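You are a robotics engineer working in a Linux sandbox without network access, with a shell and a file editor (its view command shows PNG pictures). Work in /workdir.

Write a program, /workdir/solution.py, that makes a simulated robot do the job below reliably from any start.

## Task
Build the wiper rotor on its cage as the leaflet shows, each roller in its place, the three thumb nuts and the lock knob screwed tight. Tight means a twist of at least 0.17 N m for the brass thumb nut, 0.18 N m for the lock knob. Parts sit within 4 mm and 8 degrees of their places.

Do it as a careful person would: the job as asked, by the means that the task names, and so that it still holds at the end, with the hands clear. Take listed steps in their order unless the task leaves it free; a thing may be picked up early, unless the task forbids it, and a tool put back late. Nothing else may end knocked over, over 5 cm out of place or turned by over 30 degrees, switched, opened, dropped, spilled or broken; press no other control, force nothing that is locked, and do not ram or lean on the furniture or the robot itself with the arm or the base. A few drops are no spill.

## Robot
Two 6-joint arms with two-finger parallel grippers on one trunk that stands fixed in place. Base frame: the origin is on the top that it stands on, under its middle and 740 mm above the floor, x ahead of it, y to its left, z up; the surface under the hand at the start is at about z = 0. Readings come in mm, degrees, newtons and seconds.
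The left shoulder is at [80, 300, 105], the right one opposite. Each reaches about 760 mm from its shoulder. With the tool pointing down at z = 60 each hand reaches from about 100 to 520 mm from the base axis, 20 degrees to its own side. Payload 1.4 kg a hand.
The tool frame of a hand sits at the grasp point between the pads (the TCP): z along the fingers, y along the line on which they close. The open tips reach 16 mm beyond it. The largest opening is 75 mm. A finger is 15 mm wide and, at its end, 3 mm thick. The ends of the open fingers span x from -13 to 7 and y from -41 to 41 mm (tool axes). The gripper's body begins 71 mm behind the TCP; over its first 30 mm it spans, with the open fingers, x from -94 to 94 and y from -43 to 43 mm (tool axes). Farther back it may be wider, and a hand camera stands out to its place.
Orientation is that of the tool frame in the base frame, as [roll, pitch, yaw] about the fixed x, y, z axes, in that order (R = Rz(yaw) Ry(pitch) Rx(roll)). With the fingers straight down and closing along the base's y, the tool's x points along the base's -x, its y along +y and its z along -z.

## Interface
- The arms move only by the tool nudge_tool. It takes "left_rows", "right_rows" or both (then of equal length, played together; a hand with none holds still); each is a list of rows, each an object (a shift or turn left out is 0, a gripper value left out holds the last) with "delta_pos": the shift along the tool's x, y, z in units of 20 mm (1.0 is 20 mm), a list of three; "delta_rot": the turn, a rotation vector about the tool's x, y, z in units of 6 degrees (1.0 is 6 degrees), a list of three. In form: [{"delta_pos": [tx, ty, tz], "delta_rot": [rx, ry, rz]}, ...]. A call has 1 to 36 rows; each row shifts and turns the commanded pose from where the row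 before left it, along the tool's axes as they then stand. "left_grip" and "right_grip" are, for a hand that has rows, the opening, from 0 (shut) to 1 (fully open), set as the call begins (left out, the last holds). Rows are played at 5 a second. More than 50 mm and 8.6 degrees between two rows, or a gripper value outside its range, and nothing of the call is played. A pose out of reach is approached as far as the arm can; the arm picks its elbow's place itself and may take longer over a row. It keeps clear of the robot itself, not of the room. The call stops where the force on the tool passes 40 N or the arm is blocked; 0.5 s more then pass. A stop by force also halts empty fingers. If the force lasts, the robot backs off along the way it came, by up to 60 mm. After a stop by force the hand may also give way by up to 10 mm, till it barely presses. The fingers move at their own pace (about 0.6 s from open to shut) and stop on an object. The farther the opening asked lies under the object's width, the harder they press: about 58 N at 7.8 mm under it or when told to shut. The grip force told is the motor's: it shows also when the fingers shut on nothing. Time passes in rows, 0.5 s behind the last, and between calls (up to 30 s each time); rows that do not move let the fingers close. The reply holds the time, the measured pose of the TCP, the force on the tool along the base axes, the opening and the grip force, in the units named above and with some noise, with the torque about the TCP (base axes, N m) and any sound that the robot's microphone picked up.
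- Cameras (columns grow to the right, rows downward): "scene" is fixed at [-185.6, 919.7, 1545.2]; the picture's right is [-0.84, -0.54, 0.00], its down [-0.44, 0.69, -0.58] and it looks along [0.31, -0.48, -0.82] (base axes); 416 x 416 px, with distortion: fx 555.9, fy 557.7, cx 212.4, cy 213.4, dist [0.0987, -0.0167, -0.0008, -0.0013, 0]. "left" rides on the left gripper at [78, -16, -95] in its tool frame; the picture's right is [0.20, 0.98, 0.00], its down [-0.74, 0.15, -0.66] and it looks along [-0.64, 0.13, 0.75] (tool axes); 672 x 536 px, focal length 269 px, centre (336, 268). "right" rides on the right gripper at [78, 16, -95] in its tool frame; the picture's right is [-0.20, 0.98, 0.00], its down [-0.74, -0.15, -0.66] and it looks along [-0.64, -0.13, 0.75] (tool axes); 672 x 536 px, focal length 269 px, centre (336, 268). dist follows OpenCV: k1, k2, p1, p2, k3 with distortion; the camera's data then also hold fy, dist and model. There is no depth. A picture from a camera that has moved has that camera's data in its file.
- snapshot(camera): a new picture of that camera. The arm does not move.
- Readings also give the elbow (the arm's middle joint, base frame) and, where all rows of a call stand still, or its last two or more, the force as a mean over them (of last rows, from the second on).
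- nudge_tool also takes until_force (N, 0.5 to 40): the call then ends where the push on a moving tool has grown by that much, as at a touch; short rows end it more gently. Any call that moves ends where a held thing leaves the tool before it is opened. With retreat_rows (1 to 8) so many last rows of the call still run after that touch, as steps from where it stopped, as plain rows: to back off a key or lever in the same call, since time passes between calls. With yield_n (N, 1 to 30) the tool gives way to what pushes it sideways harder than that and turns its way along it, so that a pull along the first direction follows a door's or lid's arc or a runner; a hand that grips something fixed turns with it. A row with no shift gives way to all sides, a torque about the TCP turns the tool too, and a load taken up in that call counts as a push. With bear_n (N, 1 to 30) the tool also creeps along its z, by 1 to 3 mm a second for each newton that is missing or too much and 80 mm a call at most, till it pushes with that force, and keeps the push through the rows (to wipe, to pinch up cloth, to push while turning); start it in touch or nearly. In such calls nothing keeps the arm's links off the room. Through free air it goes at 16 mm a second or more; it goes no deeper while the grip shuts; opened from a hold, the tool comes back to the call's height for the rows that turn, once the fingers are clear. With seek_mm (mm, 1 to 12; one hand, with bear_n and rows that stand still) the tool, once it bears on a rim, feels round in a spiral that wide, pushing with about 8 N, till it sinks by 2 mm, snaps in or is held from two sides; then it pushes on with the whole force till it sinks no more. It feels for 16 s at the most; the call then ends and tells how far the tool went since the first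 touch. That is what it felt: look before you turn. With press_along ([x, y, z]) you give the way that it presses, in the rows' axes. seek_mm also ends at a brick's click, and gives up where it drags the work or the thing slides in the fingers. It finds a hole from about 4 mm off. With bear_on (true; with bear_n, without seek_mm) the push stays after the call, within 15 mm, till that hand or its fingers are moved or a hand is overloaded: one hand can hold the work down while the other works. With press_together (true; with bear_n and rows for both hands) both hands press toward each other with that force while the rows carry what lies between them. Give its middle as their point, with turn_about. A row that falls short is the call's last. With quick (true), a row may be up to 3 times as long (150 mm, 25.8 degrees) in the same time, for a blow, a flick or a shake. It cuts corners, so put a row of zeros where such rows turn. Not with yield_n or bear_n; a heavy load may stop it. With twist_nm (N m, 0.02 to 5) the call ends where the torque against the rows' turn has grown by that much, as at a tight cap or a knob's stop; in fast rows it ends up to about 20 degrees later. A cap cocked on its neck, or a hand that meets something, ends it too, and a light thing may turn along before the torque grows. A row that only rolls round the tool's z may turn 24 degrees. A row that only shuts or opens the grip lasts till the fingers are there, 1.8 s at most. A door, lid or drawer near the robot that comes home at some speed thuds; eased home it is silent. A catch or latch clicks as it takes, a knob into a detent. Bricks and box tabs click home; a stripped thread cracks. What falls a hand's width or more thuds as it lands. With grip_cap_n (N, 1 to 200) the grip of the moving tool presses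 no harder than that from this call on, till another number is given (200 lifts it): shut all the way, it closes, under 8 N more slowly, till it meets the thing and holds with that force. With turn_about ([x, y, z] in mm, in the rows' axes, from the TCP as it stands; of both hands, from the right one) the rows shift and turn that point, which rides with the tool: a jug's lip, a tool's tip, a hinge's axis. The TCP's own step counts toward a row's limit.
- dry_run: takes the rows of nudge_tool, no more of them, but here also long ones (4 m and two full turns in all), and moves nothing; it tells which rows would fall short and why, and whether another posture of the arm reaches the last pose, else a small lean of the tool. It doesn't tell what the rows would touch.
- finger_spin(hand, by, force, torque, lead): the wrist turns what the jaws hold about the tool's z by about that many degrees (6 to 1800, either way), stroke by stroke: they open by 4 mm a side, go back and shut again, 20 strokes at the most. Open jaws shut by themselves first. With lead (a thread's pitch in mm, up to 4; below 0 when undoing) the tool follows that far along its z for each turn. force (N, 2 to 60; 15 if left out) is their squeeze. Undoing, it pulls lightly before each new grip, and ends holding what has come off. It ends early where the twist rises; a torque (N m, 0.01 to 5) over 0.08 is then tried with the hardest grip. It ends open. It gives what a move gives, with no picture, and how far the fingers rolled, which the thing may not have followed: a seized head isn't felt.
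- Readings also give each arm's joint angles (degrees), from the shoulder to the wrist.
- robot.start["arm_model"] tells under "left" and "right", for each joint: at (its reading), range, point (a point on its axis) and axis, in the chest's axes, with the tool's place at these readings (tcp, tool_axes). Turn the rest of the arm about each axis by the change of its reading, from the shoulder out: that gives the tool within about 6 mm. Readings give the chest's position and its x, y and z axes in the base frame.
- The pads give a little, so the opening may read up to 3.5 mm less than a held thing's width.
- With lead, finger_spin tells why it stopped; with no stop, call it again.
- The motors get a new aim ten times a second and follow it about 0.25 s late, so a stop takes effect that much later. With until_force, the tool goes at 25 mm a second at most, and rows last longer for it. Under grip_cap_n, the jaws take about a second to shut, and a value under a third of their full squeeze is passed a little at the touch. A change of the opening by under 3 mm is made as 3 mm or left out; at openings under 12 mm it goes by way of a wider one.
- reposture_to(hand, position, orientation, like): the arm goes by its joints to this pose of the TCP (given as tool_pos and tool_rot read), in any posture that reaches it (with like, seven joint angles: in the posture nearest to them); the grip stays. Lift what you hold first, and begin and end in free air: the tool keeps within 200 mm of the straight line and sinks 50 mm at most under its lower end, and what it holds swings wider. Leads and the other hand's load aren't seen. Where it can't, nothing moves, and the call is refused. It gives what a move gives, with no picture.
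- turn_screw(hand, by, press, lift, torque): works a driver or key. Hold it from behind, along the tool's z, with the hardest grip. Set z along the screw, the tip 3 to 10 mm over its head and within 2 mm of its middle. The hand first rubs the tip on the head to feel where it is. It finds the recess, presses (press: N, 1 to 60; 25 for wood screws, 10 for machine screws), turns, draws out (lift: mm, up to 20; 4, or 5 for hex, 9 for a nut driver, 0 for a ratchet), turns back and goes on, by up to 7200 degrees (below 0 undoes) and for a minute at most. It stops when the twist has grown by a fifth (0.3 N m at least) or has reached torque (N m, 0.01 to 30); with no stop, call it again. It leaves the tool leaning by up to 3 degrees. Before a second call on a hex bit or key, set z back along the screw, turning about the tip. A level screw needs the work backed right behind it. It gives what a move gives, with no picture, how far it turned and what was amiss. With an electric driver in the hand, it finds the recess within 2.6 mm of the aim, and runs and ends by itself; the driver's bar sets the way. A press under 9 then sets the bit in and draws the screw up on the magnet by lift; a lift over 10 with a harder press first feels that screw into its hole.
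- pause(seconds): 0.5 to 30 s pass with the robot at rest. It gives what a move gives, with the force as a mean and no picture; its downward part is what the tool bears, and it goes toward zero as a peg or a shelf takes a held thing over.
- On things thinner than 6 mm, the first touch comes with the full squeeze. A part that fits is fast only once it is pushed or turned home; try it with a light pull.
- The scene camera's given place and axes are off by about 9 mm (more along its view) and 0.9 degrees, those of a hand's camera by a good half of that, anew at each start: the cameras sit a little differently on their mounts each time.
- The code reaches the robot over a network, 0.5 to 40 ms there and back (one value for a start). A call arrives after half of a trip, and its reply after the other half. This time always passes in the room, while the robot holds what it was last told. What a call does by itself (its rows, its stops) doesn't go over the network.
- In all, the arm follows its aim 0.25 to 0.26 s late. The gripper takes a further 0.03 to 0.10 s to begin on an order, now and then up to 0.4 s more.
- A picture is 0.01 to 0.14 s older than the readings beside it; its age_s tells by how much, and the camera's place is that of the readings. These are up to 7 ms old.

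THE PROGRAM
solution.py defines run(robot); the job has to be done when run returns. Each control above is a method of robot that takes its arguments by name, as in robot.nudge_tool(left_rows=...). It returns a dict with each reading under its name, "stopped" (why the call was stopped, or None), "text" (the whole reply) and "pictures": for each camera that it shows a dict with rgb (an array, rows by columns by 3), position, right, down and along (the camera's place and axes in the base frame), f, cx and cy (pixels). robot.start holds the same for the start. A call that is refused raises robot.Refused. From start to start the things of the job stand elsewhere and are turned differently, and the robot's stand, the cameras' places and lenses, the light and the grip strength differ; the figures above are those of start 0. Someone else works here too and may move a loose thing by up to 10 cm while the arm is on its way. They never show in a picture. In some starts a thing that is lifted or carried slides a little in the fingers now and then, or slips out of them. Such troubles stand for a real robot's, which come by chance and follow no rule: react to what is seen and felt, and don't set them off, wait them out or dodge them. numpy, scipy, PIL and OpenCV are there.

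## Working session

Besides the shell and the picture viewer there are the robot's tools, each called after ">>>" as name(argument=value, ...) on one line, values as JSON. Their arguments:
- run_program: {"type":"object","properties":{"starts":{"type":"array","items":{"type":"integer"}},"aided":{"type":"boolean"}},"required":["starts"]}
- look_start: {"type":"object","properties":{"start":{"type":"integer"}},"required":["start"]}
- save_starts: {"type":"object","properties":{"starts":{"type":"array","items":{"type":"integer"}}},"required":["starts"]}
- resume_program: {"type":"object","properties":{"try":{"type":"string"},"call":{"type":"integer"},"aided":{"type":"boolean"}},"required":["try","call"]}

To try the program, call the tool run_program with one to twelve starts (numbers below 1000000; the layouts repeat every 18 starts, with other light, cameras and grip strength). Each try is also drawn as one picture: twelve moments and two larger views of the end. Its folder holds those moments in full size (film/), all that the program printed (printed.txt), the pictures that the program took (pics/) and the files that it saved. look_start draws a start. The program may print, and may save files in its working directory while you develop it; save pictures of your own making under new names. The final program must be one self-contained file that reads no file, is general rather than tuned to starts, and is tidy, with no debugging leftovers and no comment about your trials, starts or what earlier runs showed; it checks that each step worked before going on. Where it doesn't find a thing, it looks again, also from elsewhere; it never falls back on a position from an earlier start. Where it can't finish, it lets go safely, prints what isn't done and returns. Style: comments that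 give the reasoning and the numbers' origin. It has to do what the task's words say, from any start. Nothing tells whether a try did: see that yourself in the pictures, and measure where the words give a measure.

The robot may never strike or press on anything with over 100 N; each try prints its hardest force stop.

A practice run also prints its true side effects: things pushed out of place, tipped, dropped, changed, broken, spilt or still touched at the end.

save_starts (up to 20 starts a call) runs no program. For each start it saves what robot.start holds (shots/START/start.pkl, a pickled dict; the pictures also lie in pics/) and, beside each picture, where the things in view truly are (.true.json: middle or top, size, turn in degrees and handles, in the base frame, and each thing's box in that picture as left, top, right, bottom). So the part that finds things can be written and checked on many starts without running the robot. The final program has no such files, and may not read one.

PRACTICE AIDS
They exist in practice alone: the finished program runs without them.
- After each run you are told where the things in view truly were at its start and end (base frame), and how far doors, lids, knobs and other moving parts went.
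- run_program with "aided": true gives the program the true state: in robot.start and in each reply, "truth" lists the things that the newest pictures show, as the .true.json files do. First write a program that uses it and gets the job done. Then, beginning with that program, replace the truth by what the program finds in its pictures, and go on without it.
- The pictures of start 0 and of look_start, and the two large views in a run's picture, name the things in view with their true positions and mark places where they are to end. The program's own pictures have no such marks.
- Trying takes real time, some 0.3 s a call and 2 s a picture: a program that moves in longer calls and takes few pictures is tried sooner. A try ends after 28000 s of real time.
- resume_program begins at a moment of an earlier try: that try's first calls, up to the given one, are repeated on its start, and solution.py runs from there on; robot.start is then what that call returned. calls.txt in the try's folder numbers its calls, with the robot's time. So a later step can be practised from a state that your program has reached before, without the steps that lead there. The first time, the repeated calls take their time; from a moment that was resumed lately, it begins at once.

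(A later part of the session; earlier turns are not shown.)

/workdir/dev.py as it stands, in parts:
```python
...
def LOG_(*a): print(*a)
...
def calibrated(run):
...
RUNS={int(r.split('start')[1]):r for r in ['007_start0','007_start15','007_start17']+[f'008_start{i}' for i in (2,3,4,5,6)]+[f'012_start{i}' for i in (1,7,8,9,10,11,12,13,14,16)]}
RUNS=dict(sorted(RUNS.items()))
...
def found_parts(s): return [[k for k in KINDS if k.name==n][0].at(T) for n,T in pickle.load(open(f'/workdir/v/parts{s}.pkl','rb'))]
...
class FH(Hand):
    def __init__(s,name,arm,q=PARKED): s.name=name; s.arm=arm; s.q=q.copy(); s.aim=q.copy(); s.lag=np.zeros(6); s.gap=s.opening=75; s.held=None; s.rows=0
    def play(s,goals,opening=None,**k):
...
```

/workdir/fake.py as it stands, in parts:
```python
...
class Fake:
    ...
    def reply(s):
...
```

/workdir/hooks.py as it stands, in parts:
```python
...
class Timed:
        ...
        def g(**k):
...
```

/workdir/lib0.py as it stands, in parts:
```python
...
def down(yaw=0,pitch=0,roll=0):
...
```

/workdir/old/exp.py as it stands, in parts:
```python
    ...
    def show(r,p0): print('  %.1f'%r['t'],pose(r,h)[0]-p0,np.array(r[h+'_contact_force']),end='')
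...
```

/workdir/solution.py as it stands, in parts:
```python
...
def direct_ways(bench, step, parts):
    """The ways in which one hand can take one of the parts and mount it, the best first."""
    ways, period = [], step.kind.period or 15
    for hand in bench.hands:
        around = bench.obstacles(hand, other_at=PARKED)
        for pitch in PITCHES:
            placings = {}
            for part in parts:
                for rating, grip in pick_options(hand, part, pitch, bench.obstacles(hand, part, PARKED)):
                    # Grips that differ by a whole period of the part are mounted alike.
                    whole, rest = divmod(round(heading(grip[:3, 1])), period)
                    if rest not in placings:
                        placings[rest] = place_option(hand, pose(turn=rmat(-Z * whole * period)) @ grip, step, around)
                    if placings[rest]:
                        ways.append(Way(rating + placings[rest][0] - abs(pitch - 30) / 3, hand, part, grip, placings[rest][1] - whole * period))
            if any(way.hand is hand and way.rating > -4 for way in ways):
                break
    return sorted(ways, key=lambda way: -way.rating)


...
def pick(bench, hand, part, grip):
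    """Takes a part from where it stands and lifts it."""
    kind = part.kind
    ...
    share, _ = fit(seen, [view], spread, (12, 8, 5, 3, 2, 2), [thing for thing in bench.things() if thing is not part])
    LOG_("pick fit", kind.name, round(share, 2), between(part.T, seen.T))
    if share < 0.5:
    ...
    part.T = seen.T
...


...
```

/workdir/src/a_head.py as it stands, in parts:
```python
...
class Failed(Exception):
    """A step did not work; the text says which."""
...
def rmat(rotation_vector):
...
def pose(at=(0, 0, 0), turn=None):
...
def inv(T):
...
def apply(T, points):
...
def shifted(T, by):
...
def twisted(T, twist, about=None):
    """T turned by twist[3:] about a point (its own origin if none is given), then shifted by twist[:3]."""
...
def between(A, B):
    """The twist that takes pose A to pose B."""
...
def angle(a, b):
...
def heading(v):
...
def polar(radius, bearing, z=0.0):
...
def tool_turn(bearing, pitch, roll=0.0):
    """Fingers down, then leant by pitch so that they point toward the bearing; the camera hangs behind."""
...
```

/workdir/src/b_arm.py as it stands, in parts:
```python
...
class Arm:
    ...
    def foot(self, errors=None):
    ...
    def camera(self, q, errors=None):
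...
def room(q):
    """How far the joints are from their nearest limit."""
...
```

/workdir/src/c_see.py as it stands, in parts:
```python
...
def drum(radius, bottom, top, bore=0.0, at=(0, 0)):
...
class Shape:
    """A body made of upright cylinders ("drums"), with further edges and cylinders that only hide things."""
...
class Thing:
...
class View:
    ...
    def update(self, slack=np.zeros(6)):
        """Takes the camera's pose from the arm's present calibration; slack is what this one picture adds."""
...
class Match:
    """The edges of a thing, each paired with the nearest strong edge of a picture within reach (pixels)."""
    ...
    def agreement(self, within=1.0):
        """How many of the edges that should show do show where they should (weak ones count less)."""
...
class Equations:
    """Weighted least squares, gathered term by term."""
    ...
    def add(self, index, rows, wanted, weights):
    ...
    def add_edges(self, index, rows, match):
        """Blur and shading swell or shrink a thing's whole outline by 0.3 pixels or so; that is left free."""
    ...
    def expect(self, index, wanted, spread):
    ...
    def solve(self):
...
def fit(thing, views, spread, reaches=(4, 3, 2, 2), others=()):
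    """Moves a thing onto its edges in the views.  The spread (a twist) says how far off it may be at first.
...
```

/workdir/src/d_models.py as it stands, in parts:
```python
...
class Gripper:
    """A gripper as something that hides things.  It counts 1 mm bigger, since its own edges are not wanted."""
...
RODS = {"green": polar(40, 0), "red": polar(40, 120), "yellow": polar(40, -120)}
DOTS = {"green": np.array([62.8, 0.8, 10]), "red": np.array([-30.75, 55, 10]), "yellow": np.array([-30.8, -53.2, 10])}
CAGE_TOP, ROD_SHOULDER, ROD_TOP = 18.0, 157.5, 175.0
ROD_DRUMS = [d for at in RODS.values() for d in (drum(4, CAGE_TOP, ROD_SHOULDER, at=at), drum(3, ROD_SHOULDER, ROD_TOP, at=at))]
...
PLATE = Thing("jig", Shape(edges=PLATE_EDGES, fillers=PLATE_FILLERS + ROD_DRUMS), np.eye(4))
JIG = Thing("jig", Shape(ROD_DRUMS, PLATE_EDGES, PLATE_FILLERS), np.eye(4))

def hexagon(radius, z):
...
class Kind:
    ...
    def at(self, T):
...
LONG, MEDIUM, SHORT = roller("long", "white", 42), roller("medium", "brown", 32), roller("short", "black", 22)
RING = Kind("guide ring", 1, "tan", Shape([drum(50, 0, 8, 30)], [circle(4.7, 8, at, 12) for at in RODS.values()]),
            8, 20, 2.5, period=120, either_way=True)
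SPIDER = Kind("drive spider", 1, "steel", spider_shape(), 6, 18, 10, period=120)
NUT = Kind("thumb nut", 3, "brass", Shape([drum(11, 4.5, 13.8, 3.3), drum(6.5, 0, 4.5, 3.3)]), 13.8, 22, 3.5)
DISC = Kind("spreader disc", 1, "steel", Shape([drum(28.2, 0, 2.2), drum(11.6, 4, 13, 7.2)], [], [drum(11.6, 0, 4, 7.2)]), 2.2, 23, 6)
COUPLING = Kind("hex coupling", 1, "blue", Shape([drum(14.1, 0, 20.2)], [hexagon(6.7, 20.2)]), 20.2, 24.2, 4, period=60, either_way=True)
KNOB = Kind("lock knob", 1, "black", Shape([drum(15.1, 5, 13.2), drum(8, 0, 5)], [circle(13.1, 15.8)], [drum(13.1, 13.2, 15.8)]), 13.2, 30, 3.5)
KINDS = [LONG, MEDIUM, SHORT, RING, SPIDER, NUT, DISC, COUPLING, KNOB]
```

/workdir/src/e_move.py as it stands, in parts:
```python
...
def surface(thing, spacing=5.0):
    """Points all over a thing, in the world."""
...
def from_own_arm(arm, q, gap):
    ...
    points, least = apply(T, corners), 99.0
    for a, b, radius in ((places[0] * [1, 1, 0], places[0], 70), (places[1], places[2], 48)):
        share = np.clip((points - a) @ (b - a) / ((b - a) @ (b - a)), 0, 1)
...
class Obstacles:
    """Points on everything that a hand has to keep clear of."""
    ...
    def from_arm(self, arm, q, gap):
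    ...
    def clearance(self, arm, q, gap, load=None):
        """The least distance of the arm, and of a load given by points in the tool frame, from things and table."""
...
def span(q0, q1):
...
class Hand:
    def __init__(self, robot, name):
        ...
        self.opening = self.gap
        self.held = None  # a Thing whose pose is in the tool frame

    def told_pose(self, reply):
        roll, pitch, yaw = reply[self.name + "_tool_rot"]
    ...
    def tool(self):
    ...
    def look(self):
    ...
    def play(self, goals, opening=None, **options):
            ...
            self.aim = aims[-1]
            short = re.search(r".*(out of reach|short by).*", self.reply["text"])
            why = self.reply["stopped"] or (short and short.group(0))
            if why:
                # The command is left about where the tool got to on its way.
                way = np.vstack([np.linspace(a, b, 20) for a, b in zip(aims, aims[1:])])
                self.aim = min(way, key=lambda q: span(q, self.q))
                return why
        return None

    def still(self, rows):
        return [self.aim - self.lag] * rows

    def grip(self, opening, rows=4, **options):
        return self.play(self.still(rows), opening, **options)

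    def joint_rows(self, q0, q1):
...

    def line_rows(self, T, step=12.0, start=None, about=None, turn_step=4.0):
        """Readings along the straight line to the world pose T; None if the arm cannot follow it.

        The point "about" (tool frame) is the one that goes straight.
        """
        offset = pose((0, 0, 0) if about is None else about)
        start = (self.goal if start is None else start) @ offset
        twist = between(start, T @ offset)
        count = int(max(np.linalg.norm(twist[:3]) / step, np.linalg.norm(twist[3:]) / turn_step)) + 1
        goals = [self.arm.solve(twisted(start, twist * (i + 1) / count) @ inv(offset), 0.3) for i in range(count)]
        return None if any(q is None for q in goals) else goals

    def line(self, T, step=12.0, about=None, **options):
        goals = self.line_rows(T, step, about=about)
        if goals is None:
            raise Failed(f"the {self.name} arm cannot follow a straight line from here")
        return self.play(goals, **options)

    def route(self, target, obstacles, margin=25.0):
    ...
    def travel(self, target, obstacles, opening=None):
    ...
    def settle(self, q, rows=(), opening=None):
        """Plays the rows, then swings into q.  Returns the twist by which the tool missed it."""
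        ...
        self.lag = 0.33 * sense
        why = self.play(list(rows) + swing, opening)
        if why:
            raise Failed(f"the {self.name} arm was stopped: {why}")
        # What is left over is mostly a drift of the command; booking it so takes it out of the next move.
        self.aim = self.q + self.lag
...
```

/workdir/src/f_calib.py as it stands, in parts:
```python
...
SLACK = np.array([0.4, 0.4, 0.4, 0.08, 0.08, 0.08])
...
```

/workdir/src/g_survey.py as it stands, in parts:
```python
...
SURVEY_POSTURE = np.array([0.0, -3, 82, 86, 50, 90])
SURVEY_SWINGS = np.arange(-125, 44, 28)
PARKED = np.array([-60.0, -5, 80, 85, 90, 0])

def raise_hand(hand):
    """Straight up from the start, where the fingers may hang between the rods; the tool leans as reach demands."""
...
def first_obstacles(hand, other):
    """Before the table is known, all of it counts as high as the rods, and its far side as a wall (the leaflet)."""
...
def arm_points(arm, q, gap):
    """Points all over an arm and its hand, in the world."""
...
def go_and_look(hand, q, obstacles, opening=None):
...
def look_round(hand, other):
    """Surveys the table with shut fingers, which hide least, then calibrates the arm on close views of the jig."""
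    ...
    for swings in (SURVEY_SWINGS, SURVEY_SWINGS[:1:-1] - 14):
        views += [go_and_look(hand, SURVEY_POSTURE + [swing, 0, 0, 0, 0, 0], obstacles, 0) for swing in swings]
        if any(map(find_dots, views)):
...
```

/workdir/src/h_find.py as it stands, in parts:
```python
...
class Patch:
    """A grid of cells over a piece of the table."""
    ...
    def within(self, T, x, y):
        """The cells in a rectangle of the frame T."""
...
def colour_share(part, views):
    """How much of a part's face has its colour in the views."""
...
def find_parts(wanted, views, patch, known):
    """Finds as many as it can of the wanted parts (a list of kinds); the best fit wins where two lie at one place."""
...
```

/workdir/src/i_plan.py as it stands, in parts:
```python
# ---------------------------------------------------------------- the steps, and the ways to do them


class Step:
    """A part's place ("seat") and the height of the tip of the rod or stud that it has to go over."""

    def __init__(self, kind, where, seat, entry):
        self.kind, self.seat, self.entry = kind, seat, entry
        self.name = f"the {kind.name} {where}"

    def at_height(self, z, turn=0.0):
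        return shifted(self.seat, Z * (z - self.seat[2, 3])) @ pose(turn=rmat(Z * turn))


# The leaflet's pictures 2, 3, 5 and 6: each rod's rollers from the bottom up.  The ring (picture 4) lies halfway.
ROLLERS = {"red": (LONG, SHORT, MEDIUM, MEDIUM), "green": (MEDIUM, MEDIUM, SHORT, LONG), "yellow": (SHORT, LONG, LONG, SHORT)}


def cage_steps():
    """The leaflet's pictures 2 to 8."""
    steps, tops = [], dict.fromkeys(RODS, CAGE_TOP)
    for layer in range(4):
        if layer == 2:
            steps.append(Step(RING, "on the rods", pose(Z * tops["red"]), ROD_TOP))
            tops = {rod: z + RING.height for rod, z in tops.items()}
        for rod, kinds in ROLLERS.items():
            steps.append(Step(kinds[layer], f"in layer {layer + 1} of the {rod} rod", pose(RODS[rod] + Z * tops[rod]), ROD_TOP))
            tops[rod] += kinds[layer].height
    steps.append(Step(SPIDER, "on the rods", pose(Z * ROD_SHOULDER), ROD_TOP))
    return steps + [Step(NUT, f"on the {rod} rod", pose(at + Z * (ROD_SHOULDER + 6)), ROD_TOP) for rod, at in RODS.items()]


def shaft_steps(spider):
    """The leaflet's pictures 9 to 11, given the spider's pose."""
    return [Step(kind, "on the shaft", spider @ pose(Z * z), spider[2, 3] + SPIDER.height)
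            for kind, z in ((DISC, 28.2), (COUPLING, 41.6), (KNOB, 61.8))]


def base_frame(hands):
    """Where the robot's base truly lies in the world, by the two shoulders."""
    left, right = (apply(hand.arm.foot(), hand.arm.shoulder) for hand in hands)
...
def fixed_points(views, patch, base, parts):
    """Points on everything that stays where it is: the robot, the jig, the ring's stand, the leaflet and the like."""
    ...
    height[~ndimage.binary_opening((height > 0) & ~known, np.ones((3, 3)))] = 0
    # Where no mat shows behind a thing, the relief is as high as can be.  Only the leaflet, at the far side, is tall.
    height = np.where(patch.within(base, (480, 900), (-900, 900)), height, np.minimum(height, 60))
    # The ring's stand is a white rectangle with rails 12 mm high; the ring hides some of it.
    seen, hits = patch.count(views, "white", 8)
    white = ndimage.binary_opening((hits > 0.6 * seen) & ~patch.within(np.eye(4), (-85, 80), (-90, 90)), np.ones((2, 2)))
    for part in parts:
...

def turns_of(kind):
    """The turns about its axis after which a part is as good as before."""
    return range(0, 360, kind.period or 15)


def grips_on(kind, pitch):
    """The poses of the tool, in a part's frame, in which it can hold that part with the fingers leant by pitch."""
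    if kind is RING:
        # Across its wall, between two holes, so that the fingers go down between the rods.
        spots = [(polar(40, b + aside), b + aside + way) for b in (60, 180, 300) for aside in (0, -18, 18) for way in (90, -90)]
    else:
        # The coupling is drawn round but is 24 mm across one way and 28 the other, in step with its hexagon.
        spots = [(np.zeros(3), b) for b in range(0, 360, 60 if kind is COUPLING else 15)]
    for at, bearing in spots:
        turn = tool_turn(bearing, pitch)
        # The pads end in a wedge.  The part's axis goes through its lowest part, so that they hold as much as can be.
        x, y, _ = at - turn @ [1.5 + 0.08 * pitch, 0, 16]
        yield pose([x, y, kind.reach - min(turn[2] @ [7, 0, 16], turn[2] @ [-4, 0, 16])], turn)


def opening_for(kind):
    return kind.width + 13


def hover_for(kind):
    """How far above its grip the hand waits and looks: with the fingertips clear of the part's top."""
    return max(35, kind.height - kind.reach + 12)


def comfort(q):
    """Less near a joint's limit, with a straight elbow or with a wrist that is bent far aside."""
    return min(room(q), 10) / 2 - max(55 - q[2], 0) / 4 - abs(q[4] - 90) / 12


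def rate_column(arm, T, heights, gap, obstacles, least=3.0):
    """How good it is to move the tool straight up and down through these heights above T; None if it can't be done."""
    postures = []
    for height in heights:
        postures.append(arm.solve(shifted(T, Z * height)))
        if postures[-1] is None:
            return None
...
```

```bash
cd /workdir && export OMP_NUM_THREADS=1 && cp -r src old/src_watch && python3 - <<'EOF'
p='src/i_plan.py'; s=open(p).read()
a=s.index('def base_frame'); b=s.index('def turns_of')
fixedpart=s[a:b]
head='''# ---------------------------------------------------------------- the steps, and the ways to do them


class Step:
    """A part's place ("seat"), and the heights of the tip and of the ledges on which it may catch on its way there."""

    def __init__(self, kind, where, seat, ledges):
        self.kind, self.seat, self.entry = kind, seat, ledges[0]
        self.name = f"the {kind.name} {where}"
        self.bottom = seat[2, 3]
        self.ledges = [z for z in ledges if z > self.bottom + 3]
        # A nut or knob drops over the plain lead-in of its stud and then rests on the thread.
        self.rest = self.entry - LEAD_IN if kind in (NUT, KNOB) else self.bottom

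    def at_height(self, z, turn=0.0):
        return shifted(self.seat, Z * (z - self.bottom)) @ pose(turn=rmat(Z * turn))


LEAD_IN = 5.5
# The leaflet's pictures 2, 3, 5 and 6: each rod's rollers from the bottom up.  The ring (picture 4) lies halfway.
ROLLERS = {"red": (LONG, SHORT, MEDIUM, MEDIUM), "green": (MEDIUM, MEDIUM, SHORT, LONG), "yellow": (SHORT, LONG, LONG, SHORT)}


def leaflet_steps():
    """The leaflet's pictures 2 to 11."""
    steps, tops, rod = [], dict.fromkeys(RODS, CAGE_TOP), (ROD_TOP, ROD_SHOULDER)
    for layer in range(4):
        if layer == 2:
            steps.append(Step(RING, "on the rods", pose(Z * tops["red"]), rod))
            tops = {name: z + RING.height for name, z in tops.items()}
        for name, kinds in ROLLERS.items():
            steps.append(Step(kinds[layer], f"in layer {layer + 1} of the {name} rod", pose(RODS[name] + Z * tops[name]), rod))
            tops[name] += kinds[layer].height
    steps.append(Step(SPIDER, "on the rods", pose(Z * SPIDER_SEAT), (ROD_TOP,)))
    steps += [Step(NUT, f"on the {name} rod", pose(at + Z * (SPIDER_SEAT + 6)), (ROD_TOP,)) for name, at in RODS.items()]
    shaft = SPIDER_SEAT + np.array([SPIDER.height, 60.5, 41.6])
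    return steps + [Step(kind, "on the shaft", pose(Z * (SPIDER_SEAT + z)), shaft) for kind, z in ((DISC, 28.2), (COUPLING, 41.6), (KNOB, 61.8))]


'''
rest='''def turns_of(kind):
    """The turns about its axis after which a part is as good as before."""
    return range(0, 360, kind.period or 15)


# The last 16 mm of a finger's pad, a wedge, in the tool frame.
PAD = np.array([[x, 0, z] for z in range(17) for x in range(-20, 8) if x >= -4 - 0.93 * (16 - z)], float)


def grip_at(at, turn):
    """The tool's pose in which the pads' lowest corner is as high as a point, and their lowest 9 mm centre on it."""
    pad = PAD @ turn.T
    lowest = pad[:, 2].min()
    return pose(at - np.r_[pad[pad[:, 2] < lowest + 9, :2].mean(axis=0), lowest], turn)


def grips_on(kind, pitch):
    """The poses of the tool, in a part's frame, in which it can hold that part with the fingers leant by pitch."""
    if kind is RING:
        # Across its wall, between two holes, so that the fingers go down between the rods.
        spots = [(polar(40, b + aside), b + aside + way) for b in (60, 180, 300) for aside in (0, -18, 18) for way in (90, -90)]
    else:
        # The coupling is drawn round but is 24 mm across one way and 28 the other, in step with its hexagon.
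        spots = [(np.zeros(3), b) for b in range(0, 360, 60 if kind is COUPLING else 15)]
    return [grip_at(at + Z * kind.reach, tool_turn(bearing, pitch)) for at, bearing in spots]


def opening_for(kind):
    return kind.width + 13


def release_for(kind):
    return kind.width + 7


def hover_for(kind):
    """How far above its grip the hand waits and looks: with the fingertips clear of the part's top."""
    return max(35, kind.height - kind.reach + 12)


def comfort(q):
    """Less near a joint's limit, with a straight elbow or with a wrist that is bent far aside."""
    return min(room(q), 10) / 2 - max(55 - q[2], 0) / 4 - abs(q[4] - 90) / 12


def rate_column(hand, T, heights, gap, obstacles, least=3.0):
    """How good it is to move the tool straight up and down through these heights above T; None if it can't be done."""
    postures = []
    for height in heights:
        postures.append(hand.arm.solve(shifted(T, Z * height)))
        if postures[-1] is None or any(span(postures[-1], q) < 50 for q in hand.refused):
            return None
    clear = 20.0
    for q in postures:
        clear = min(clear, obstacles.from_arm(hand.arm, q, gap))
        if clear < least:
            return None
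    return min(map(comfort, postures)) - 40 / clear


def rate_on_table(hand, kind, T, obstacles):
    """How good a tool pose is for taking a part from the table or setting it down."""
    return rate_column(hand, T, (0, hover_for(kind) / 2, hover_for(kind)), opening_for(kind), obstacles)


def pick_options(hand, part, pitch, obstacles):
    """The grips with which a hand can take a part, each with its rating."""
    rated = [(rate_on_table(hand, part.kind, part.T @ grip, obstacles), grip) for grip in grips_on(part.kind, pitch)]
    return [(rating, grip) for rating, grip in rated if rating is not None]


ABOVE = 20.0  # a part comes in so far above the tip that it has to go over


def lowest_height(hand, grip, step, turn, obstacles):
    """How far down its rod the hand can take a part before the gripper or the arm comes near anything."""
    lowest = step.entry
    for z in np.linspace(step.entry, step.rest, int((step.entry - step.rest) / 7) + 2):
        q = hand.arm.solve(step.at_height(z, turn) @ grip)
        if q is None or obstacles.from_arm(hand.arm, q, release_for(step.kind)) < 3:
            break
        lowest = z
    return lowest


def place_option(hand, grip, step, obstacles):
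    """The best turn of the part for this step, with its rating, or None.  The less it has to slide by itself the better."""
    heights = (ABOVE, 0, max(step.rest, step.ledges[-1] - 10) - step.entry)
    rated = [(rate_column(hand, step.at_height(step.entry, turn) @ grip, heights, release_for(step.kind), obstacles), turn)
             for turn in turns_of(step.kind)]
    best = sorted(pair for pair in rated if pair[0] is not None)[-5:]
    return max([(rating - (lowest_height(hand, grip, step, turn, obstacles) - step.rest) / 15, turn) for rating, turn in best],
               default=None)


def looking_postures(arm, target):
    """Postures in which the camera looks down at a point from 20 or 30 cm, with the fingers out of the way."""
    for bearing in range(-180, 180, 15):
        for distance, elevation, pitch in ((190, 30, 38), (200, 45, 22), (260, 50, 20), (280, 35, 35), (330, 65, 5)):
            eye = target - distance * polar(math.cos(math.radians(elevation)), bearing, -math.sin(math.radians(elevation)))
            turn = tool_turn(bearing, pitch)
            q = arm.solve(pose(eye - turn @ arm.told_mount[:3, 3], turn), 4)
            if q is not None:
                yield q


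'''
open(p,'w').write(head+rest)
p='src/h_find.py'; s=open(p).read()
fixedpart=fixedpart.replace('''    # Where no mat shows behind a thing, the relief is as high as can be.  Only the leaflet, at the far side, is tall.
    height = np.where(patch.within(base, (480, 900), (-900, 900)), height, np.minimum(height, 60))
    # The ring's stand is a white rectangle with rails 12 mm high; the ring hides some of it.
    seen, hits = patch.count(views, "white", 8)
''','''    # Where no mat shows behind a thing, the relief is as high as can be.  Only the leaflet, at the far side, is tall.
    seen, hits = patch.count(views, "white", 8)
    height = np.where(patch.within(base, (480, 900), (-900, 900)), height, np.minimum(height, 60 * (seen > 0)))
    # The ring's stand is a white rectangle with rails 12 mm high; the ring hides some of it.
''')
open(p,'w').write(s.rstrip()+'\n\n\n'+fixedpart)
p='src/d_models.py'; s=open(p).read()
s=s.replace("CAGE_TOP, ROD_SHOULDER, ROD_TOP = 18.0, 157.5, 175.0","CAGE_TOP, SPIDER_SEAT, ROD_SHOULDER, ROD_TOP = 18.0, 156.8, 157.5, 175.0")
s=s.replace("8, 20, 2.5, period=120","8, 20, 3, period=120")
open(p,'w').write(s)
p='src/e_move.py'; s=open(p).read()
s=s.replace('''        self.held = None  # a Thing whose pose is in the tool frame
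''','''        self.held = None  # a Thing whose pose is in the tool frame
        self.refused = []  # postures that the robot would not go to, being too near its own body
''')
s=s.replace('''            short = re.search(r".*(out of reach|short by).*", self.reply["text"])
            why = self.reply["stopped"] or (short and short.group(0))
            if why:
                # The command is left about where the tool got to on its way.
                way = np.vstack([np.linspace(a, b, 20) for a, b in zip(aims, aims[1:])])
                self.aim = min(way, key=lambda q: span(q, self.q))
                return why
''','''            short = re.search(r".*(out of reach|short by).*", self.reply["text"])
            why = self.reply["stopped"] or (short and short.group(0))
            if short:
                self.refused.append(goals[-1])
            if why:
                # The command is left about where the tool got to on its way.
                way = np.vstack([np.linspace(a, b, 20) for a, b in zip(aims, aims[1:])])
                self.aim = self.q if "the measured one" in why else min(way, key=lambda q: span(q, self.q))
                return why
''')
s=s.replace('''    def line(self, T, step=12.0, about=None, **options):
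        goals = self.line_rows(T, step, about=about)
        if goals is None:
            raise Failed(f"the {self.name} arm cannot follow a straight line from here")
        return self.play(goals, **options)
''','''    def line(self, T, step=12.0):
        goals = self.line_rows(T, step)
        if goals is None:
            raise Failed(f"the {self.name} arm cannot follow a straight line from here")
        self.move(goals)

    def posture(self, T):
        q = self.arm.solve(T, 0.3)
        if q is None:
            raise Failed(f"the {self.name} arm cannot reach far enough")
        return q
''')
s=s.replace('''    def line_rows(self, T, step=12.0, start=None, about=None, turn_step=4.0):
        """Readings along the straight line to the world pose T; None if the arm cannot follow it.

        The point "about" (tool frame) is the one that goes straight.
        """
        offset = pose((0, 0, 0) if about is None else about)
        start = (self.goal if start is None else start) @ offset
        twist = between(start, T @ offset)
        count = int(max(np.linalg.norm(twist[:3]) / step, np.linalg.norm(twist[3:]) / turn_step)) + 1
        goals = [self.arm.solve(twisted(start, twist * (i + 1) / count) @ inv(offset), 0.3) for i in range(count)]
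''','''    def line_rows(self, T, step):
        """Readings along the straight line to the world pose T; None if the arm cannot follow it."""
        start = self.goal
        twist = between(start, T)
        count = int(max(np.linalg.norm(twist[:3]) / step, np.linalg.norm(twist[3:]) / 4)) + 1
        goals = [self.arm.solve(twisted(start, twist * (i + 1) / count), 0.3) for i in range(count)]
''')
s=s.replace('''    def grip(self, opening, rows=4, **options):
        return self.play(self.still(rows), opening, **options)
''','''    def move(self, goals, opening=None):
        why = self.play(goals, opening)
        if why:
            raise Failed(f"the {self.name} arm was stopped: {why}")

    def grip(self, opening):
        self.move(self.still(4), opening)
''')
s=s.replace('''        why = self.play(list(rows) + swing, opening)
        if why:
            raise Failed(f"the {self.name} arm was stopped: {why}")
''','''        self.move(list(rows) + swing, opening)
''')
s=s.replace("for a, b, radius in ((places[0] * [1, 1, 0], places[0], 70), (places[1], places[2], 48)):","for a, b, radius in ((places[0] * [1, 1, 0], places[0], 65), (places[1], places[2], 43)):")
open(p,'w').write(s)
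EOF
cat > src/j_bench.py <<'EOF'
# ---------------------------------------------------------------- the bench: what lies where


class Bench:
    """The two hands and what is known of the things on the table."""

    def __init__(self, robot):
        self.hands = [Hand(robot, "left"), Hand(robot, "right")]
        self.base, self.fixed, self.loose, self.mounted = None, [], [], []

    def other(self, hand):
        return self.hands[hand is self.hands[0]]

    def things(self):
        return [JIG] + self.mounted + self.loose

    def missing(self):
        """The kinds of the parts whose place is not known."""
        known = [part.kind for part in self.loose + self.mounted + [hand.held for hand in self.hands if hand.held]]
        return [kind for kind in KINDS for _ in range(kind.count - known.count(kind))]

    def obstacles(self, hand, without=None, planning=False):
        """All that the hand has to avoid, but for one part.  In planning, the other arm counts as parked."""
        other = self.other(hand)
        points = self.fixed + [surface(part, 3.5) for part in self.loose + self.mounted if part is not without]
        return Obstacles(points + [arm_points(other.arm, PARKED if planning else other.q, other.gap)])

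    def table(self):
        return Patch(apply(self.base, [-150, -780, 0]), apply(self.base, [780, 780, 0]))

    def survey(self):
        """Calibrates both arms and finds the parts."""
        for hand in self.hands:
            raise_hand(hand)
        for hand in self.hands:
            hand.travel(PARKED, first_obstacles(hand, self.other(hand)))
        views = [view for hand in self.hands for view in look_round(hand, self.other(hand))]
        self.base = base_frame(self.hands)
        self.loose = find_parts(self.missing(), views, self.table(), [])
        if self.missing():
            for hand in self.hands:
                obstacles = first_obstacles(hand, self.other(hand))
                views += [go_and_look(hand, q, obstacles, 0) for q in sweep(SURVEY_SWINGS[:0:-1] - 14)]
                hand.travel(PARKED, obstacles)
            self.loose += find_parts(self.missing(), views, self.table(), self.loose)
        self.fixed = fixed_points(views, self.table(), self.base, self.loose)

    def park(self, hand):
        if span(hand.q, PARKED) > 30:
            hand.travel(PARKED, self.obstacles(hand))

    def go(self, hand, q, opening=None, without=None):
        """Takes a hand to a posture, with the other one parked."""
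        self.park(self.other(hand))
        hand.travel(q, self.obstacles(hand, without), opening)

    def views_of(self, target, first):
        """Pictures of a point from ever new sides: with the first hand, then with the other."""
        for hand in (first, self.other(first)):
            obstacles = self.obstacles(hand, planning=True)
            postures, used = list(looking_postures(hand.arm, target)), []
            for q in sorted(postures, key=lambda q: span(q, hand.q)):
                sight = target - hand.arm.camera(q)[:3, 3]
                if len(used) < 3 and all(angle(sight, old) > 30 for old in used) and obstacles.clearance(hand.arm, q, hand.gap) > 22:
                    used.append(sight)
                    self.go(hand, q)
                    yield hand.look()

    def find_in(self, views, patch):
        """Notes the missing parts that show in the views.  Returns whether all are known now."""
        self.loose += find_parts(self.missing(), views, patch, self.loose + self.mounted)
        return not self.missing()

    def search(self, hand, near, views=()):
        """Looks for missing parts: round the place where they were last, then all over the table."""
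        views, patch = list(views), Patch(near - 200, near + 200)
        if views and self.find_in(views, patch):
            return
        for view in self.views_of(near * [1, 1, 0], hand):
            views.append(view)
            if self.find_in(views, patch):
                return
        for hand in (hand, self.other(hand)):
            for q in sweep(SURVEY_SWINGS):
                self.go(hand, q, 0)
                views.append(hand.look())
            if self.find_in(views, self.table()):
                return


def anchor(view, things):
    """Finds a picture's slack by the edges of the jig, so that it shows the rods just where they are."""
    index = np.arange(6)
    for reach in (6, 4, 3, 2):
        equations = Equations(6)
        equations.expect(index, -view.slack, 2 * SLACK)
        for thing in (PLATE, ROD_TIPS):
            match = Match(view, thing, reach, things)
            equations.add_edges(index, -match.rows(view.eye), match)
        view.update(view.slack + equations.solve())


# How far a part may sit from where it was thought to be in the fingers (tool axes): they centre it between
# them, but it can slide along the pads and swivel about the line between them.
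IN_HAND = np.array([1.2, 0.3, 1.2, 1, 2, 1])


def fit_held(view, part, around, spread, reaches):
    """Fits a part that the camera's own hand holds.  Returns the share of its edges that then show."""
    guess, index = part.T, np.arange(6)
    hiders = around + [Gripper(view.tool, view.gap)]
    to_tool = np.kron(np.eye(2), view.tool[:3, :3].T)
    for reach in reaches:
        equations = Equations(6)
        equations.add(index, to_tool, to_tool @ between(part.T, guess), np.asarray(spread, float) ** -2)
        match = Match(view, part, reach, hiders, masked=False)
        equations.add_edges(index, match.rows(part.at), match)
        part.T = twisted(part.T, equations.solve())
    return match.agreement() / max(len(match.offset), 1)


def gauge(bench, hand):
    """Measures where the held part is relative to the jig.

    Its pose in the hand is then set so that the readings give that relation, which also takes up what the
    arm's calibration misses just here.
    """
    view, around = hand.look(), [JIG] + bench.mounted
    anchor(view, around + [hand.held.kind.at(view.tool @ hand.held.T)])
    part = hand.held.kind.at(view.tool @ hand.held.T)
    share = fit_held(view, part, around, IN_HAND, (6, 5, 4, 3, 2, 2))
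    LOG_("gauge", share, between(view.tool @ hand.held.T, part.T), view.slack)
    hand.held.T = inv(hand.tool) @ part.T


def seen_on_rod(bench, hand, step):
    """The step's part as it shows on its rod or shaft, at whatever height; None if it is not there."""
    kind, around = step.kind, [JIG] + bench.mounted
    for count, view in enumerate(bench.views_of(step.at_height(step.rest + kind.height / 2)[:3, 3], hand)):
        anchor(view, around + [kind.at(step.at_height(step.rest))])
        scored = []
        for z in np.r_[step.rest, step.bottom:step.entry + 2:2.5]:
            part = kind.at(step.at_height(z))
            share, edges = fit(part, [view], [0.3, 0.3, 1.5, 1, 1, 1], (3, 2, 2), around)
            scored.append((share * (0.4 + 0.6 * colour_share(part, [view])) * (edges > 20), part))
            if scored[0][0] > 0.7:
                break
        score, part = max(scored, key=lambda pair: pair[0])
        LOG_("seen", score, part.at[2] - step.rest, scored[0][0])
        if score > 0.5:
            return part
        if count == 2:
            break
    return None


EOF
cat > src/k_work.py <<'EOF'
# ---------------------------------------------------------------- taking parts and setting them down

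# The wrist cannot point the fingers straight down as high as the rods' tips, so all is done with leaning fingers.
PITCHES = (30, 24, 36, 42)
RELAY_PITCHES = (30, 20, 40, 10, 0, -10, -20, -30, -35, -40)


class Way:
    """Which hand takes which part, and how (the tool's pose in the part's frame); where it goes, if onto the table."""

    def __init__(self, rating, hand, part, grip, spot=None):
        self.rating, self.hand, self.part, self.grip, self.spot = rating, hand, part, grip, spot


def direct_ways(bench, step, parts):
    """The ways in which one hand can take one of the parts and mount it, the best first."""
    ways, period = [], step.kind.period or 15
    for hand in bench.hands:
        around = bench.obstacles(hand, planning=True)
        near = [bench.obstacles(hand, part, planning=True) for part in parts]
        busy = span(hand.q, PARKED) > 30
        for pitch in PITCHES:
            placings = {}
            for part, obstacles in zip(parts, near):
                for rating, grip in pick_options(hand, part, pitch, obstacles):
                    # Grips that differ by whole periods of the part are mounted alike.
                    alike = round(heading(grip[:3, 1])) % period
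                    if alike not in placings:
                        placings[alike] = place_option(hand, grip, step, around)
                    if placings[alike]:
                        ways.append(Way(rating + placings[alike][0] - abs(pitch - 30) / 3 + busy, hand, part, grip))
            if any(way.hand is hand and way.rating > -4 for way in ways):
                break
    return sorted(ways, key=lambda way: -way.rating)


def free_spots(bench, kind, hands, without=None):
    """Places on the table for a part, with room for the fingers, that lie well for the hands; the best first."""
    x, y = np.mgrid[130:480:20, -560:561:20].reshape(2, -1)
    spots = apply(bench.base, np.c_[x, y, 0 * x])
    points = np.vstack(bench.fixed + [surface(part, 8) for part in bench.loose if part is not without])
    free = cKDTree(points[:, :2]).query(spots[:, :2])[0] - kind.radius
    # An arm is most at ease about 350 mm from its shoulder.
    awkward = np.max([abs(np.linalg.norm((spots - apply(hand.arm.foot(), hand.arm.shoulder))[:, :2], axis=1) - 350) for hand in hands], axis=0)
    chosen = []
    for i in np.argsort(awkward / 3 - np.minimum(free, 75)):
        if free[i] > 25 and len(chosen) < 12 and all(np.linalg.norm(spots[i] - spot) > 35 for spot in chosen):
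            chosen.append(spots[i])
    return chosen


def landing(hand, kind, grip, spot, obstacles):
    """The best pose in which a part that is held with this grip can be stood on the spot, or None."""
    rated = [(rate_on_table(hand, kind, pose(spot, rmat(Z * turn)) @ grip, obstacles), turn) for turn in range(0, 360, 15)]
    best = max([pair for pair in rated if pair[0] is not None], default=None)
    return best and pose(spot, rmat(Z * best[1]))


def relay_way(bench, step, parts):
    """A way to move one of the parts to where it can be mounted from, or at least to where it is easier to take."""
    picks = []
    for hand, part in ((hand, part) for hand in bench.hands for part in parts):
        obstacles = bench.obstacles(hand, part, planning=True)
        options = [Way(rating - abs(pitch - 30) / 8, hand, part, grip) for pitch in RELAY_PITCHES
                   for rating, grip in pick_options(hand, part, pitch, obstacles)]
        picks += sorted(options, key=lambda way: -way.rating)[:1]
    picks.sort(key=lambda way: -way.rating)
    nearest = min(bench.hands, key=lambda hand: np.linalg.norm(apply(hand.arm.foot(), hand.arm.shoulder)))
    for mountable in (True, False):
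        for way in picks:
            obstacles = bench.obstacles(way.hand, way.part, planning=True)
            for spot in free_spots(bench, step.kind, [way.hand, nearest] if mountable else [way.hand]):
                way.spot = landing(way.hand, step.kind, way.grip, spot, obstacles)
                if way.spot is not None and (not mountable or direct_ways(bench, step, [step.kind.at(way.spot)])):
                    return way
    raise Failed(f"no hand can get at a {step.kind.name}")


def pick(bench, way):
    """Takes a part from where it stands and lifts it."""
    hand, part, kind = way.hand, way.part, way.part.kind
    rise = Z * hover_for(kind)
    bench.go(hand, hand.posture(shifted(part.T @ way.grip, rise)), opening_for(kind))
    view = hand.look()
    seen = kind.at(part.T)
    spread = [5, 5, 0.5, 2, 2, 5] if kind is RING else [5, 5, 0.2, 0.01, 0.01, 5]
    share, _ = fit(seen, [view], spread, (12, 8, 5, 3, 2, 2), [thing for thing in bench.things() if thing is not part])
    LOG_("pick fit", kind.name, share, colour_share(seen, [view]), between(part.T, seen.T))
    if share < 0.5:
        bench.loose.remove(part)
        bench.search(hand, part.at, [view])
        raise Failed(f"the {kind.name} was no longer where it had been")
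    part.T = seen.T
    T = part.T @ way.grip
    hand.settle(hand.posture(shifted(T, rise)))
    hand.line(T, 7)
    hand.grip(0)
    LOG_("shut", hand.gap, between(T, hand.tool)[:3], hand.force)
    # The fingers push the part to the middle between them.
    in_hand = inv(hand.tool) @ part.T
    hand.held = kind.at(shifted(in_hand, -Y * apply(in_hand, way.grip[:3, 3])[1]))
    bench.loose.remove(part)
    if not holds(hand):
        raise Failed(f"the fingers missed the {kind.name}")
    hand.line(shifted(hand.goal, rise), 9)


def holds(hand):
    """The pads give, so the gap reads up to 3.5 mm less than the part's width."""
    return hand.held is not None and -4.5 < hand.gap - hand.held.kind.width < 2.5


def set_down(bench, hand, T):
    """Stands the held part on the table at the pose T."""
    kind, grip = hand.held.kind, inv(hand.held.T)
    rise = Z * hover_for(kind)
    bench.go(hand, hand.posture(shifted(T @ grip, rise)))
    # The command goes 1.5 mm too low, so that the part surely stands.
    hand.line(shifted(T @ grip, -Z * 1.5), 6)
    x, y, z = (hand.tool @ hand.held.T)[:3, 3]
    LOG_("set down", z, hand.force)
    hand.grip(opening_for(kind))
    hand.held = None
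    bench.loose.append(kind.at(pose([x, y, 0], T[:3, :3])))
    hand.line(shifted(hand.goal, rise + Z * 2), 9)


# ---------------------------------------------------------------- putting parts on


def held_height(hand):
    return (hand.tool @ hand.held.T)[2, 3]


def stir(hand, step, turn, radius):
    """Presses the part lightly on the ledge that it has caught on, and circles it till its bore finds the way.

    The arm yields by a millimetre to each newton, so a command 5 mm too low presses with 5 N.  What has to
    fit in its turn as well is rocked to and fro meanwhile.
    """
    z, grip = held_height(hand) - 5, inv(hand.held.T)
    rock = {RING: 1.5, SPIDER: 1.5, COUPLING: 2 * radius}.get(step.kind, 0)
    shares = np.r_[np.linspace(0.3, 1, 14), 1, 1, 0.8, 0.5, 0, 0]
    hand.move([hand.posture(shifted(step.at_height(z, turn + rock * share * math.sin(0.7 * i)), polar(radius * share, 50 * i)) @ grip)
               for i, share in enumerate(shares)])


def lower(hand, step, turn, lowest):
    """Takes the held part down over the tip and each ledge.  Returns whether it went all the way."""
    grip = inv(hand.held.T)
    for ledge in step.ledges:
        goal = max(ledge - 10, lowest - 4)
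        for radius in (3, 5, 7, None):
            hand.line(step.at_height(goal, turn) @ grip, 4)
            LOG_("lower", goal - ledge, between(step.at_height(ledge, turn), hand.tool @ hand.held.T), hand.force)
            if held_height(hand) < ledge - 3.2:
                break
            if radius is None:
                return False
            stir(hand, step, turn, radius)
    if goal > lowest - 2:
        hand.line(step.at_height(lowest - 2 * (lowest == step.rest), turn) @ grip, 9)
    LOG_("lowest", held_height(hand) - lowest, lowest - step.rest, hand.force)
    return True


def withdraw(hand, step):
    """Lets go and lifts the fingers clear of the tip."""
    hand.grip(release_for(step.kind))
    hand.held = None
    T = hand.goal
    for height in (28, 22, 16):
        rows = hand.line_rows(shifted(T, Z * max(step.entry + height - T[2, 3], height - 6)), 14)
        if rows:
            return hand.move(rows)


def put_on(bench, hand, step):
    """Brings the held part over its rod or the shaft, takes it down and lets it go."""
    for _ in range(3):
        option = place_option(hand, inv(hand.held.T), step, bench.obstacles(hand, planning=True))
        if option is None:
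            raise Failed(f"the {step.kind.name} sits badly in the hand")
        turn = option[1]
        bench.go(hand, hand.posture(step.at_height(step.entry + ABOVE, turn) @ inv(hand.held.T)))
        gauge(bench, hand)
        grip = inv(hand.held.T)
        for _ in range(3):
            miss = hand.settle(hand.posture(step.at_height(step.entry + 8, turn) @ grip))
            if np.linalg.norm(miss[:2]) < 1.2:
                break
        if lower(hand, step, turn, lowest_height(hand, grip, step, turn, bench.obstacles(hand))):
            return withdraw(hand, step)
        hand.line(step.at_height(step.entry + ABOVE, turn) @ grip, 6)
    raise Failed(f"{step.name} would not go on")


# ---------------------------------------------------------------- screwing

TIGHT = 0.3


def widest_stroke(bench, step, part):
    """The hand, grip and range of turns that give the longest stroke round a nut or knob.

    The wrist's own roll is of no use, as the fingers lean; the whole hand swings about the stud.
    """
    best, turns = (0,), np.arange(-180, 180, 4)
    for hand in bench.hands:
        obstacles = bench.obstacles(hand, part, planning=True)
        for pitch in (16, 20, 30, 42, 55):
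            grip = grip_at(Z * (step.kind.reach + 1.5), tool_turn(0, pitch))
            free = [all(rate_column(hand, step.at_height(step.bottom, turn) @ grip, (0, step.rest - step.bottom + 1), gap, obstacles, 2.5)
                        is not None for gap in (step.kind.width - 1.5, release_for(step.kind))) for turn in turns]
            for stretch, in ndimage.find_objects(ndimage.label(free)[0]):
                low, high = turns[stretch][[0, -1]]
                hover = hand.arm.solve(step.at_height(step.rest + 16, (low + high) / 2) @ grip)
                rating = min(high - low, 140) - abs(pitch - 30) / 3
                if hover is not None and rating > best[0]:
                    best = (rating, hand, grip, low, high)
    if best[0] < 12:
        raise Failed(f"no hand can turn {step.name}")
    return best[1:]


def screw(bench, step, part):
    """Turns a nut or knob clockwise, stroke by stroke, till it is tight."""
    hand, grip, low, high = widest_stroke(bench, step, part)
    middle, z, opening = (low + high) / 2, part.at[2], release_for(step.kind)
    LOG_("stroke", hand.name, low, high, angle(grip[:3, 2], -Z))

    def arc(start, end):
        turns = np.linspace(start, end, int(abs(end - start) / 8.3) + 2)
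        return [hand.posture(step.at_height(z, turn) @ grip) for turn in np.r_[start, turns]]

    bench.go(hand, hand.posture(step.at_height(z + 16, middle) @ grip), opening + 4)
    view = hand.look()
    anchor(view, [JIG] + bench.mounted)
    grip = shifted(grip, rmat(-Z * middle) @ (hand.tool - view.tool)[:3, 3] * Z)
    hand.line(step.at_height(z, middle) @ grip, 5)
    hand.lag = np.zeros(6)
    turn, turned, stops = middle, 0, 0
    for _ in range(150):
        hand.move(arc(turn, high), opening)
        why = hand.play(arc(high, low), 0, twist_nm=TORQUES[stops])
        turn = heading((inv(step.seat) @ hand.tool @ inv(grip))[:3, 0])
        turned += high - turn
        z = max(step.bottom, part.at[2] - turned / 360 - 1)
        STROKE_(hand, step, why, high - turn, turned, z)
        if why:
            stops += 1
            if stops == len(TORQUES) or "crack" in hand.reply["text"]:
                break
        if turned > 360 * 9:
            break
    hand.move(arc(turn, middle), opening)
    hand.line(step.at_height(step.rest + 16, middle) @ grip, 6)
    part.T = step.seat


EOF
python3 - <<'EOF'
p='/workdir/src/d_models.py'; s=open(p).read()
s=s.replace('''JIG = Thing(''','''ROD_TIPS = Thing("jig", Shape([drum(r, bottom, top, at=at) for at in RODS.values()
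                               for r, bottom, top in ((4, 120, ROD_SHOULDER), (3, ROD_SHOULDER, ROD_TOP))]), np.eye(4))
JIG = Thing(''')
open(p,'w').write(s)
p='/workdir/src/g_survey.py'; s=open(p).read()
s=s.replace('''def raise_hand(hand):''','''def sweep(swings):
    return [SURVEY_POSTURE + [swing, 0, 0, 0, 0, 0] for swing in swings]


def raise_hand(hand):''').replace("[go_and_look(hand, SURVEY_POSTURE + [swing, 0, 0, 0, 0, 0], obstacles, 0) for swing in swings]","[go_and_look(hand, q, obstacles, 0) for q in sweep(swings)]")
open(p,'w').write(s)
p='/workdir/dev.py'; s=open(p).read()
s=s.replace("s.held=None; s.rows=0","s.held=None; s.rows=0; s.refused=[]")
open(p,'w').write(s)
EOF
cat > t1.py <<'EOF'
exec(open('dev.py').read())
for s in map(int,sys.argv[1:]):
    A,V=calibrated(RUNS[s]); b=Bench.__new__(Bench); b.hands=[FH(h,A[h]) for h in ('left','right')]; b.base=base_frame(b.hands); b.loose=found_parts(s); b.mounted=[]
    b.fixed=fixed_points(V['left']+V['right'],b.table(),b.base,b.loose); out=[]; t=time.time(); del V
    for step in leaflet_steps():
        try:
            for k in range(4):
                parts=[p for p in b.loose if p.kind is step.kind]; ways=direct_ways(b,step,parts)
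                if ways: break
                w=relay_way(b,step,parts); out.append(f'[relay {step.kind.name} {w.hand.name[0]}{w.rating:.0f} {apply(inv(b.base),w.part.at)[:2].round()}->{apply(inv(b.base),w.spot[:3,3])[:2].round()}]')
                b.go(w.hand,w.hand.posture(shifted(w.part.T@w.grip,Z*hover_for(step.kind))),opening_for(step.kind)); b.loose.remove(w.part); w.hand.held=step.kind.at(inv(w.grip)); w.hand.gap=w.hand.opening=step.kind.width
                b.go(w.hand,w.hand.posture(shifted(w.spot@w.grip,Z*hover_for(step.kind)))); w.hand.held=None; b.loose.append(step.kind.at(w.spot))
            w=ways[0]; h=w.hand; out.append(f'{h.name[0]}{w.rating:.0f}')
            b.go(h,h.posture(shifted(w.part.T@w.grip,Z*hover_for(step.kind))),opening_for(step.kind)); b.loose.remove(w.part); h.held=step.kind.at(inv(w.grip)); h.gap=h.opening=step.kind.width
            turn=place_option(h,w.grip,step,b.obstacles(h,planning=True))[1]
            b.go(h,h.posture(step.at_height(step.entry+ABOVE,turn)@w.grip)); h.held=None
        except (Failed,IndexError) as e: out.append(f'<<{step.name}: {e}>>'); b.hands[0].held=b.hands[1].held=None
        part=step.kind.at(step.seat); b.mounted.append(part)
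        if step.kind in (NUT,KNOB):
            try: h,g,lo,hi=widest_stroke(b,step,part); out.append(f'({h.name[0]}{angle(g[:3,2],-Z):.0f}:{hi-lo})'); b.go(h,h.posture(step.at_height(step.rest+16,(lo+hi)/2)@g),33)
            except Failed as e: out.append(f'<<{e}>>')
    print(s,*out,f'{time.time()-t:.0f}s',sum(h.rows for h in b.hands),flush=True)
EOF
cp t1.py plan_all.py; (python3 plan_all.py 0 1 2 3 4 5 6 7 8 > v/p1.txt 2>&1 &) ; timeout 570 python3 plan_all.py 9 10 11 12 13 14 15 16 17; cat v/p1.txt
```

```text
9 r0 r-0 r1 r3 r1 r3 r1 l3 r-3 l-1 r-1 r-2 l-3 r5 r1 (l55:36) l3 (l55:136) r1 (r42:136) r-3 r-0 r-4 (r55:120) 56s 1143
10 r1 r-3 r0 r2 r-1 r3 r0 l0 r-1 r5 r-8 r5 r0 r5 r2 (r20:64) r2 (l55:132) r1 (r42:144) r3 r1 r1 (r42:120) 52s 1078
11 r0 r0 r1 r3 r2 r2 r-10 r2 r4 r3 r2 [relay long roller l3 [409. 258.]->[250.   0.]] r4 r2 r6 r3 (r16:72) r3 (l55:108) r1 (r55:140) r3 r2 <<the lock knob on the shaft: no hand can get at a lock knob>> (r55:124) 61s 1058
12 r0 r1 r1 r3 r1 r3 r0 r1 r4 r1 r1 r-2 r-0 r4 r2 (r20:60) r2 (l55:128) r1 (r42:140) r-11 <<the hex coupling on the shaft: no hand can get at a hex coupling>> [relay lock knob r-14 [ 141. -332.]->[ 350. -500.]] r2 (r42:116) 56s 1003
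13 r-0 r0 r1 r3 r2 r2 r-0 r4 r2 r4 r4 r3 [relay short roller l3 [405. 253.]->[250.   0.]] r4 r2 r3 (r16:68) r3 (l55:112) [relay thumb nut r-10 [ 465. -148.]->[150.  40.]] r3 (r55:140) r-5 r1 r2 (r55:124) 74s 1212
14 l0 r-2 l-3 l3 r1 r3 r-8 l4 l1 r2 l3 l-0 l-2 l6 r-3 (l55:40) l3 (l42:140) [relay thumb nut r-9 [ 143. -321.]->[ 330. -520.]] r3 (r42:136) r1 r0 r1 (l55:124) 55s 1299
15 l-0 l-0 l0 l3 l2 l1 l1 l4 l4 l-1 l2 <<the long roller in layer 4 of the green rod: no hand can get at a long roller>> l4 l4 l3 (l16:80) l2 (l42:124) l1 <<the thumb nut on the yellow rod: there is no free way for the left arm>> (l42:96) l3 l2 l-1 (l42:120) 54s 856
16 l0 r-1 r-0 r1 r-2 r2 r-9 r-3 <<the medium roller in layer 3 of the red rod: there is no free way for the right arm>> r2 <<the short roller in layer 3 of the green rod: there is no free way for the right arm>> r2 <<the long roller in layer 3 of the yellow rod: there is no free way for the right arm>> r-4 <<the medium roller in layer 4 of the red rod: there is no free way for the right arm>> r2 <<the long roller in layer 4 of the green rod: there is no free way for the right arm>> r2 <<the short roller in layer 4 of the yellow rod: there is no free way for the right arm>> r5 <<the drive spider on the rods: there is no free way for the right arm>> r2 <<the thumb nut on the green rod: there is no free way for the right arm>> (r20:52) <<there is no free way for the right arm>> l3 <<the thumb nut on the red rod: there is no free way for the right arm>> (l42:136) <<there is no free way for the right arm>> r3 <<the thumb nut on the yellow rod: there is no free way for the right arm>> (r42:144) <<there is no free way for the right arm>> r1 <<the spreader disc on the shaft: there is no free way for the right arm>> r1 <<the hex coupling on the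 shaft: there is no free way for the right arm>> r1 <<the lock knob on the shaft: there is no free way for the right arm>> (r55:124) <<there is no free way for the right arm>> 80s 363
17 r0 r-0 r1 r3 r2 r2 r-1 r4 r4 r-3 r-2 [relay long roller r-4 [ 462. -256.]->[290. -40.]] r4 <<the short roller in layer 4 of the yellow rod: no hand can get at a short roller>> r4 r4 (r16:80) r2 (r42:104) r-5 (r42:116) r2 r4 r0 (r55:124) 50s 968
0 r-0 r0 r0 l2 r0 r2 r-6 l4 r1 r-0 r3 r-1 l-1 r5 r2 (r20:48) r2 (l55:136) <<the thumb nut on the yellow rod: no hand can get at a thumb nut>> (r42:148) r1 r-2 r0 (r55:128) 72s 1178
1 l0 l0 l0 l3 l2 l2 r-9 l1 l4 l4 l2 [relay long roller r-10 [463.  17.]->[150.  40.]] <<the long roller in layer 4 of the green rod: there is no free way for the right arm>> l3 r3 l-1 (r55:40) r-1 (l42:140) r3 (r42:136) r-3 l-1 l-3 (l55:124) 71s 1258
2 r1 r0 r0 r3 r3 r3 r0 r3 r-5 r4 r-3 r3 r-5 r6 r1 (r20:64) r1 (l55:112) r-3 (r42:132) r2 r-0 r0 (r55:124) 63s 1042
3 l1 l-0 l0 l3 l1 l2 l-9 l0 l3 l4 l-0 l-1 l3 r-1 l-1 (r55:40) l-0 (l42:132) r1 (r42:136) l-0 l-2 l-1 (l55:120) 53s 1132
4 l-1 r-0 r0 r2 r3 r-1 r-5 r4 r-1 l-2 l4 l-2 l-0 r3 r3 (l55:36) l4 (l55:136) l-6 <<the thumb nut on the yellow rod: there is no free way for the left arm>> (r42:140) r0 r-3 r-0 (r55:128) 49s 1041
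5 l0 l1 l1 l3 l2 l3 l-6 l4 l4 l3 l2 l2 l3 l2 l1 (l20:44) l-7 (l42:136) r-1 (r55:132) l-0 [relay hex coupling r2 [120. 154.]->[250. -40.]] l0 l0 (l55:120) 51s 1126
6 r0 r1 r-1 r1 r2 r1 r-1 l4 r-0 r2 r-3 r1 l-1 r3 r2 (l55:40) r1 (l42:132) r1 (r42:136) r-3 r-1 r-4 (r55:120) 66s 1186
7 r0 r1 r1 r2 r1 r3 r-8 r3 r0 r5 l2 r2 r-1 r1 r1 (r16:72) r0 (l55:136) r-0 (r42:140) r3 r2 r0 (r55:124) 59s 1122
```

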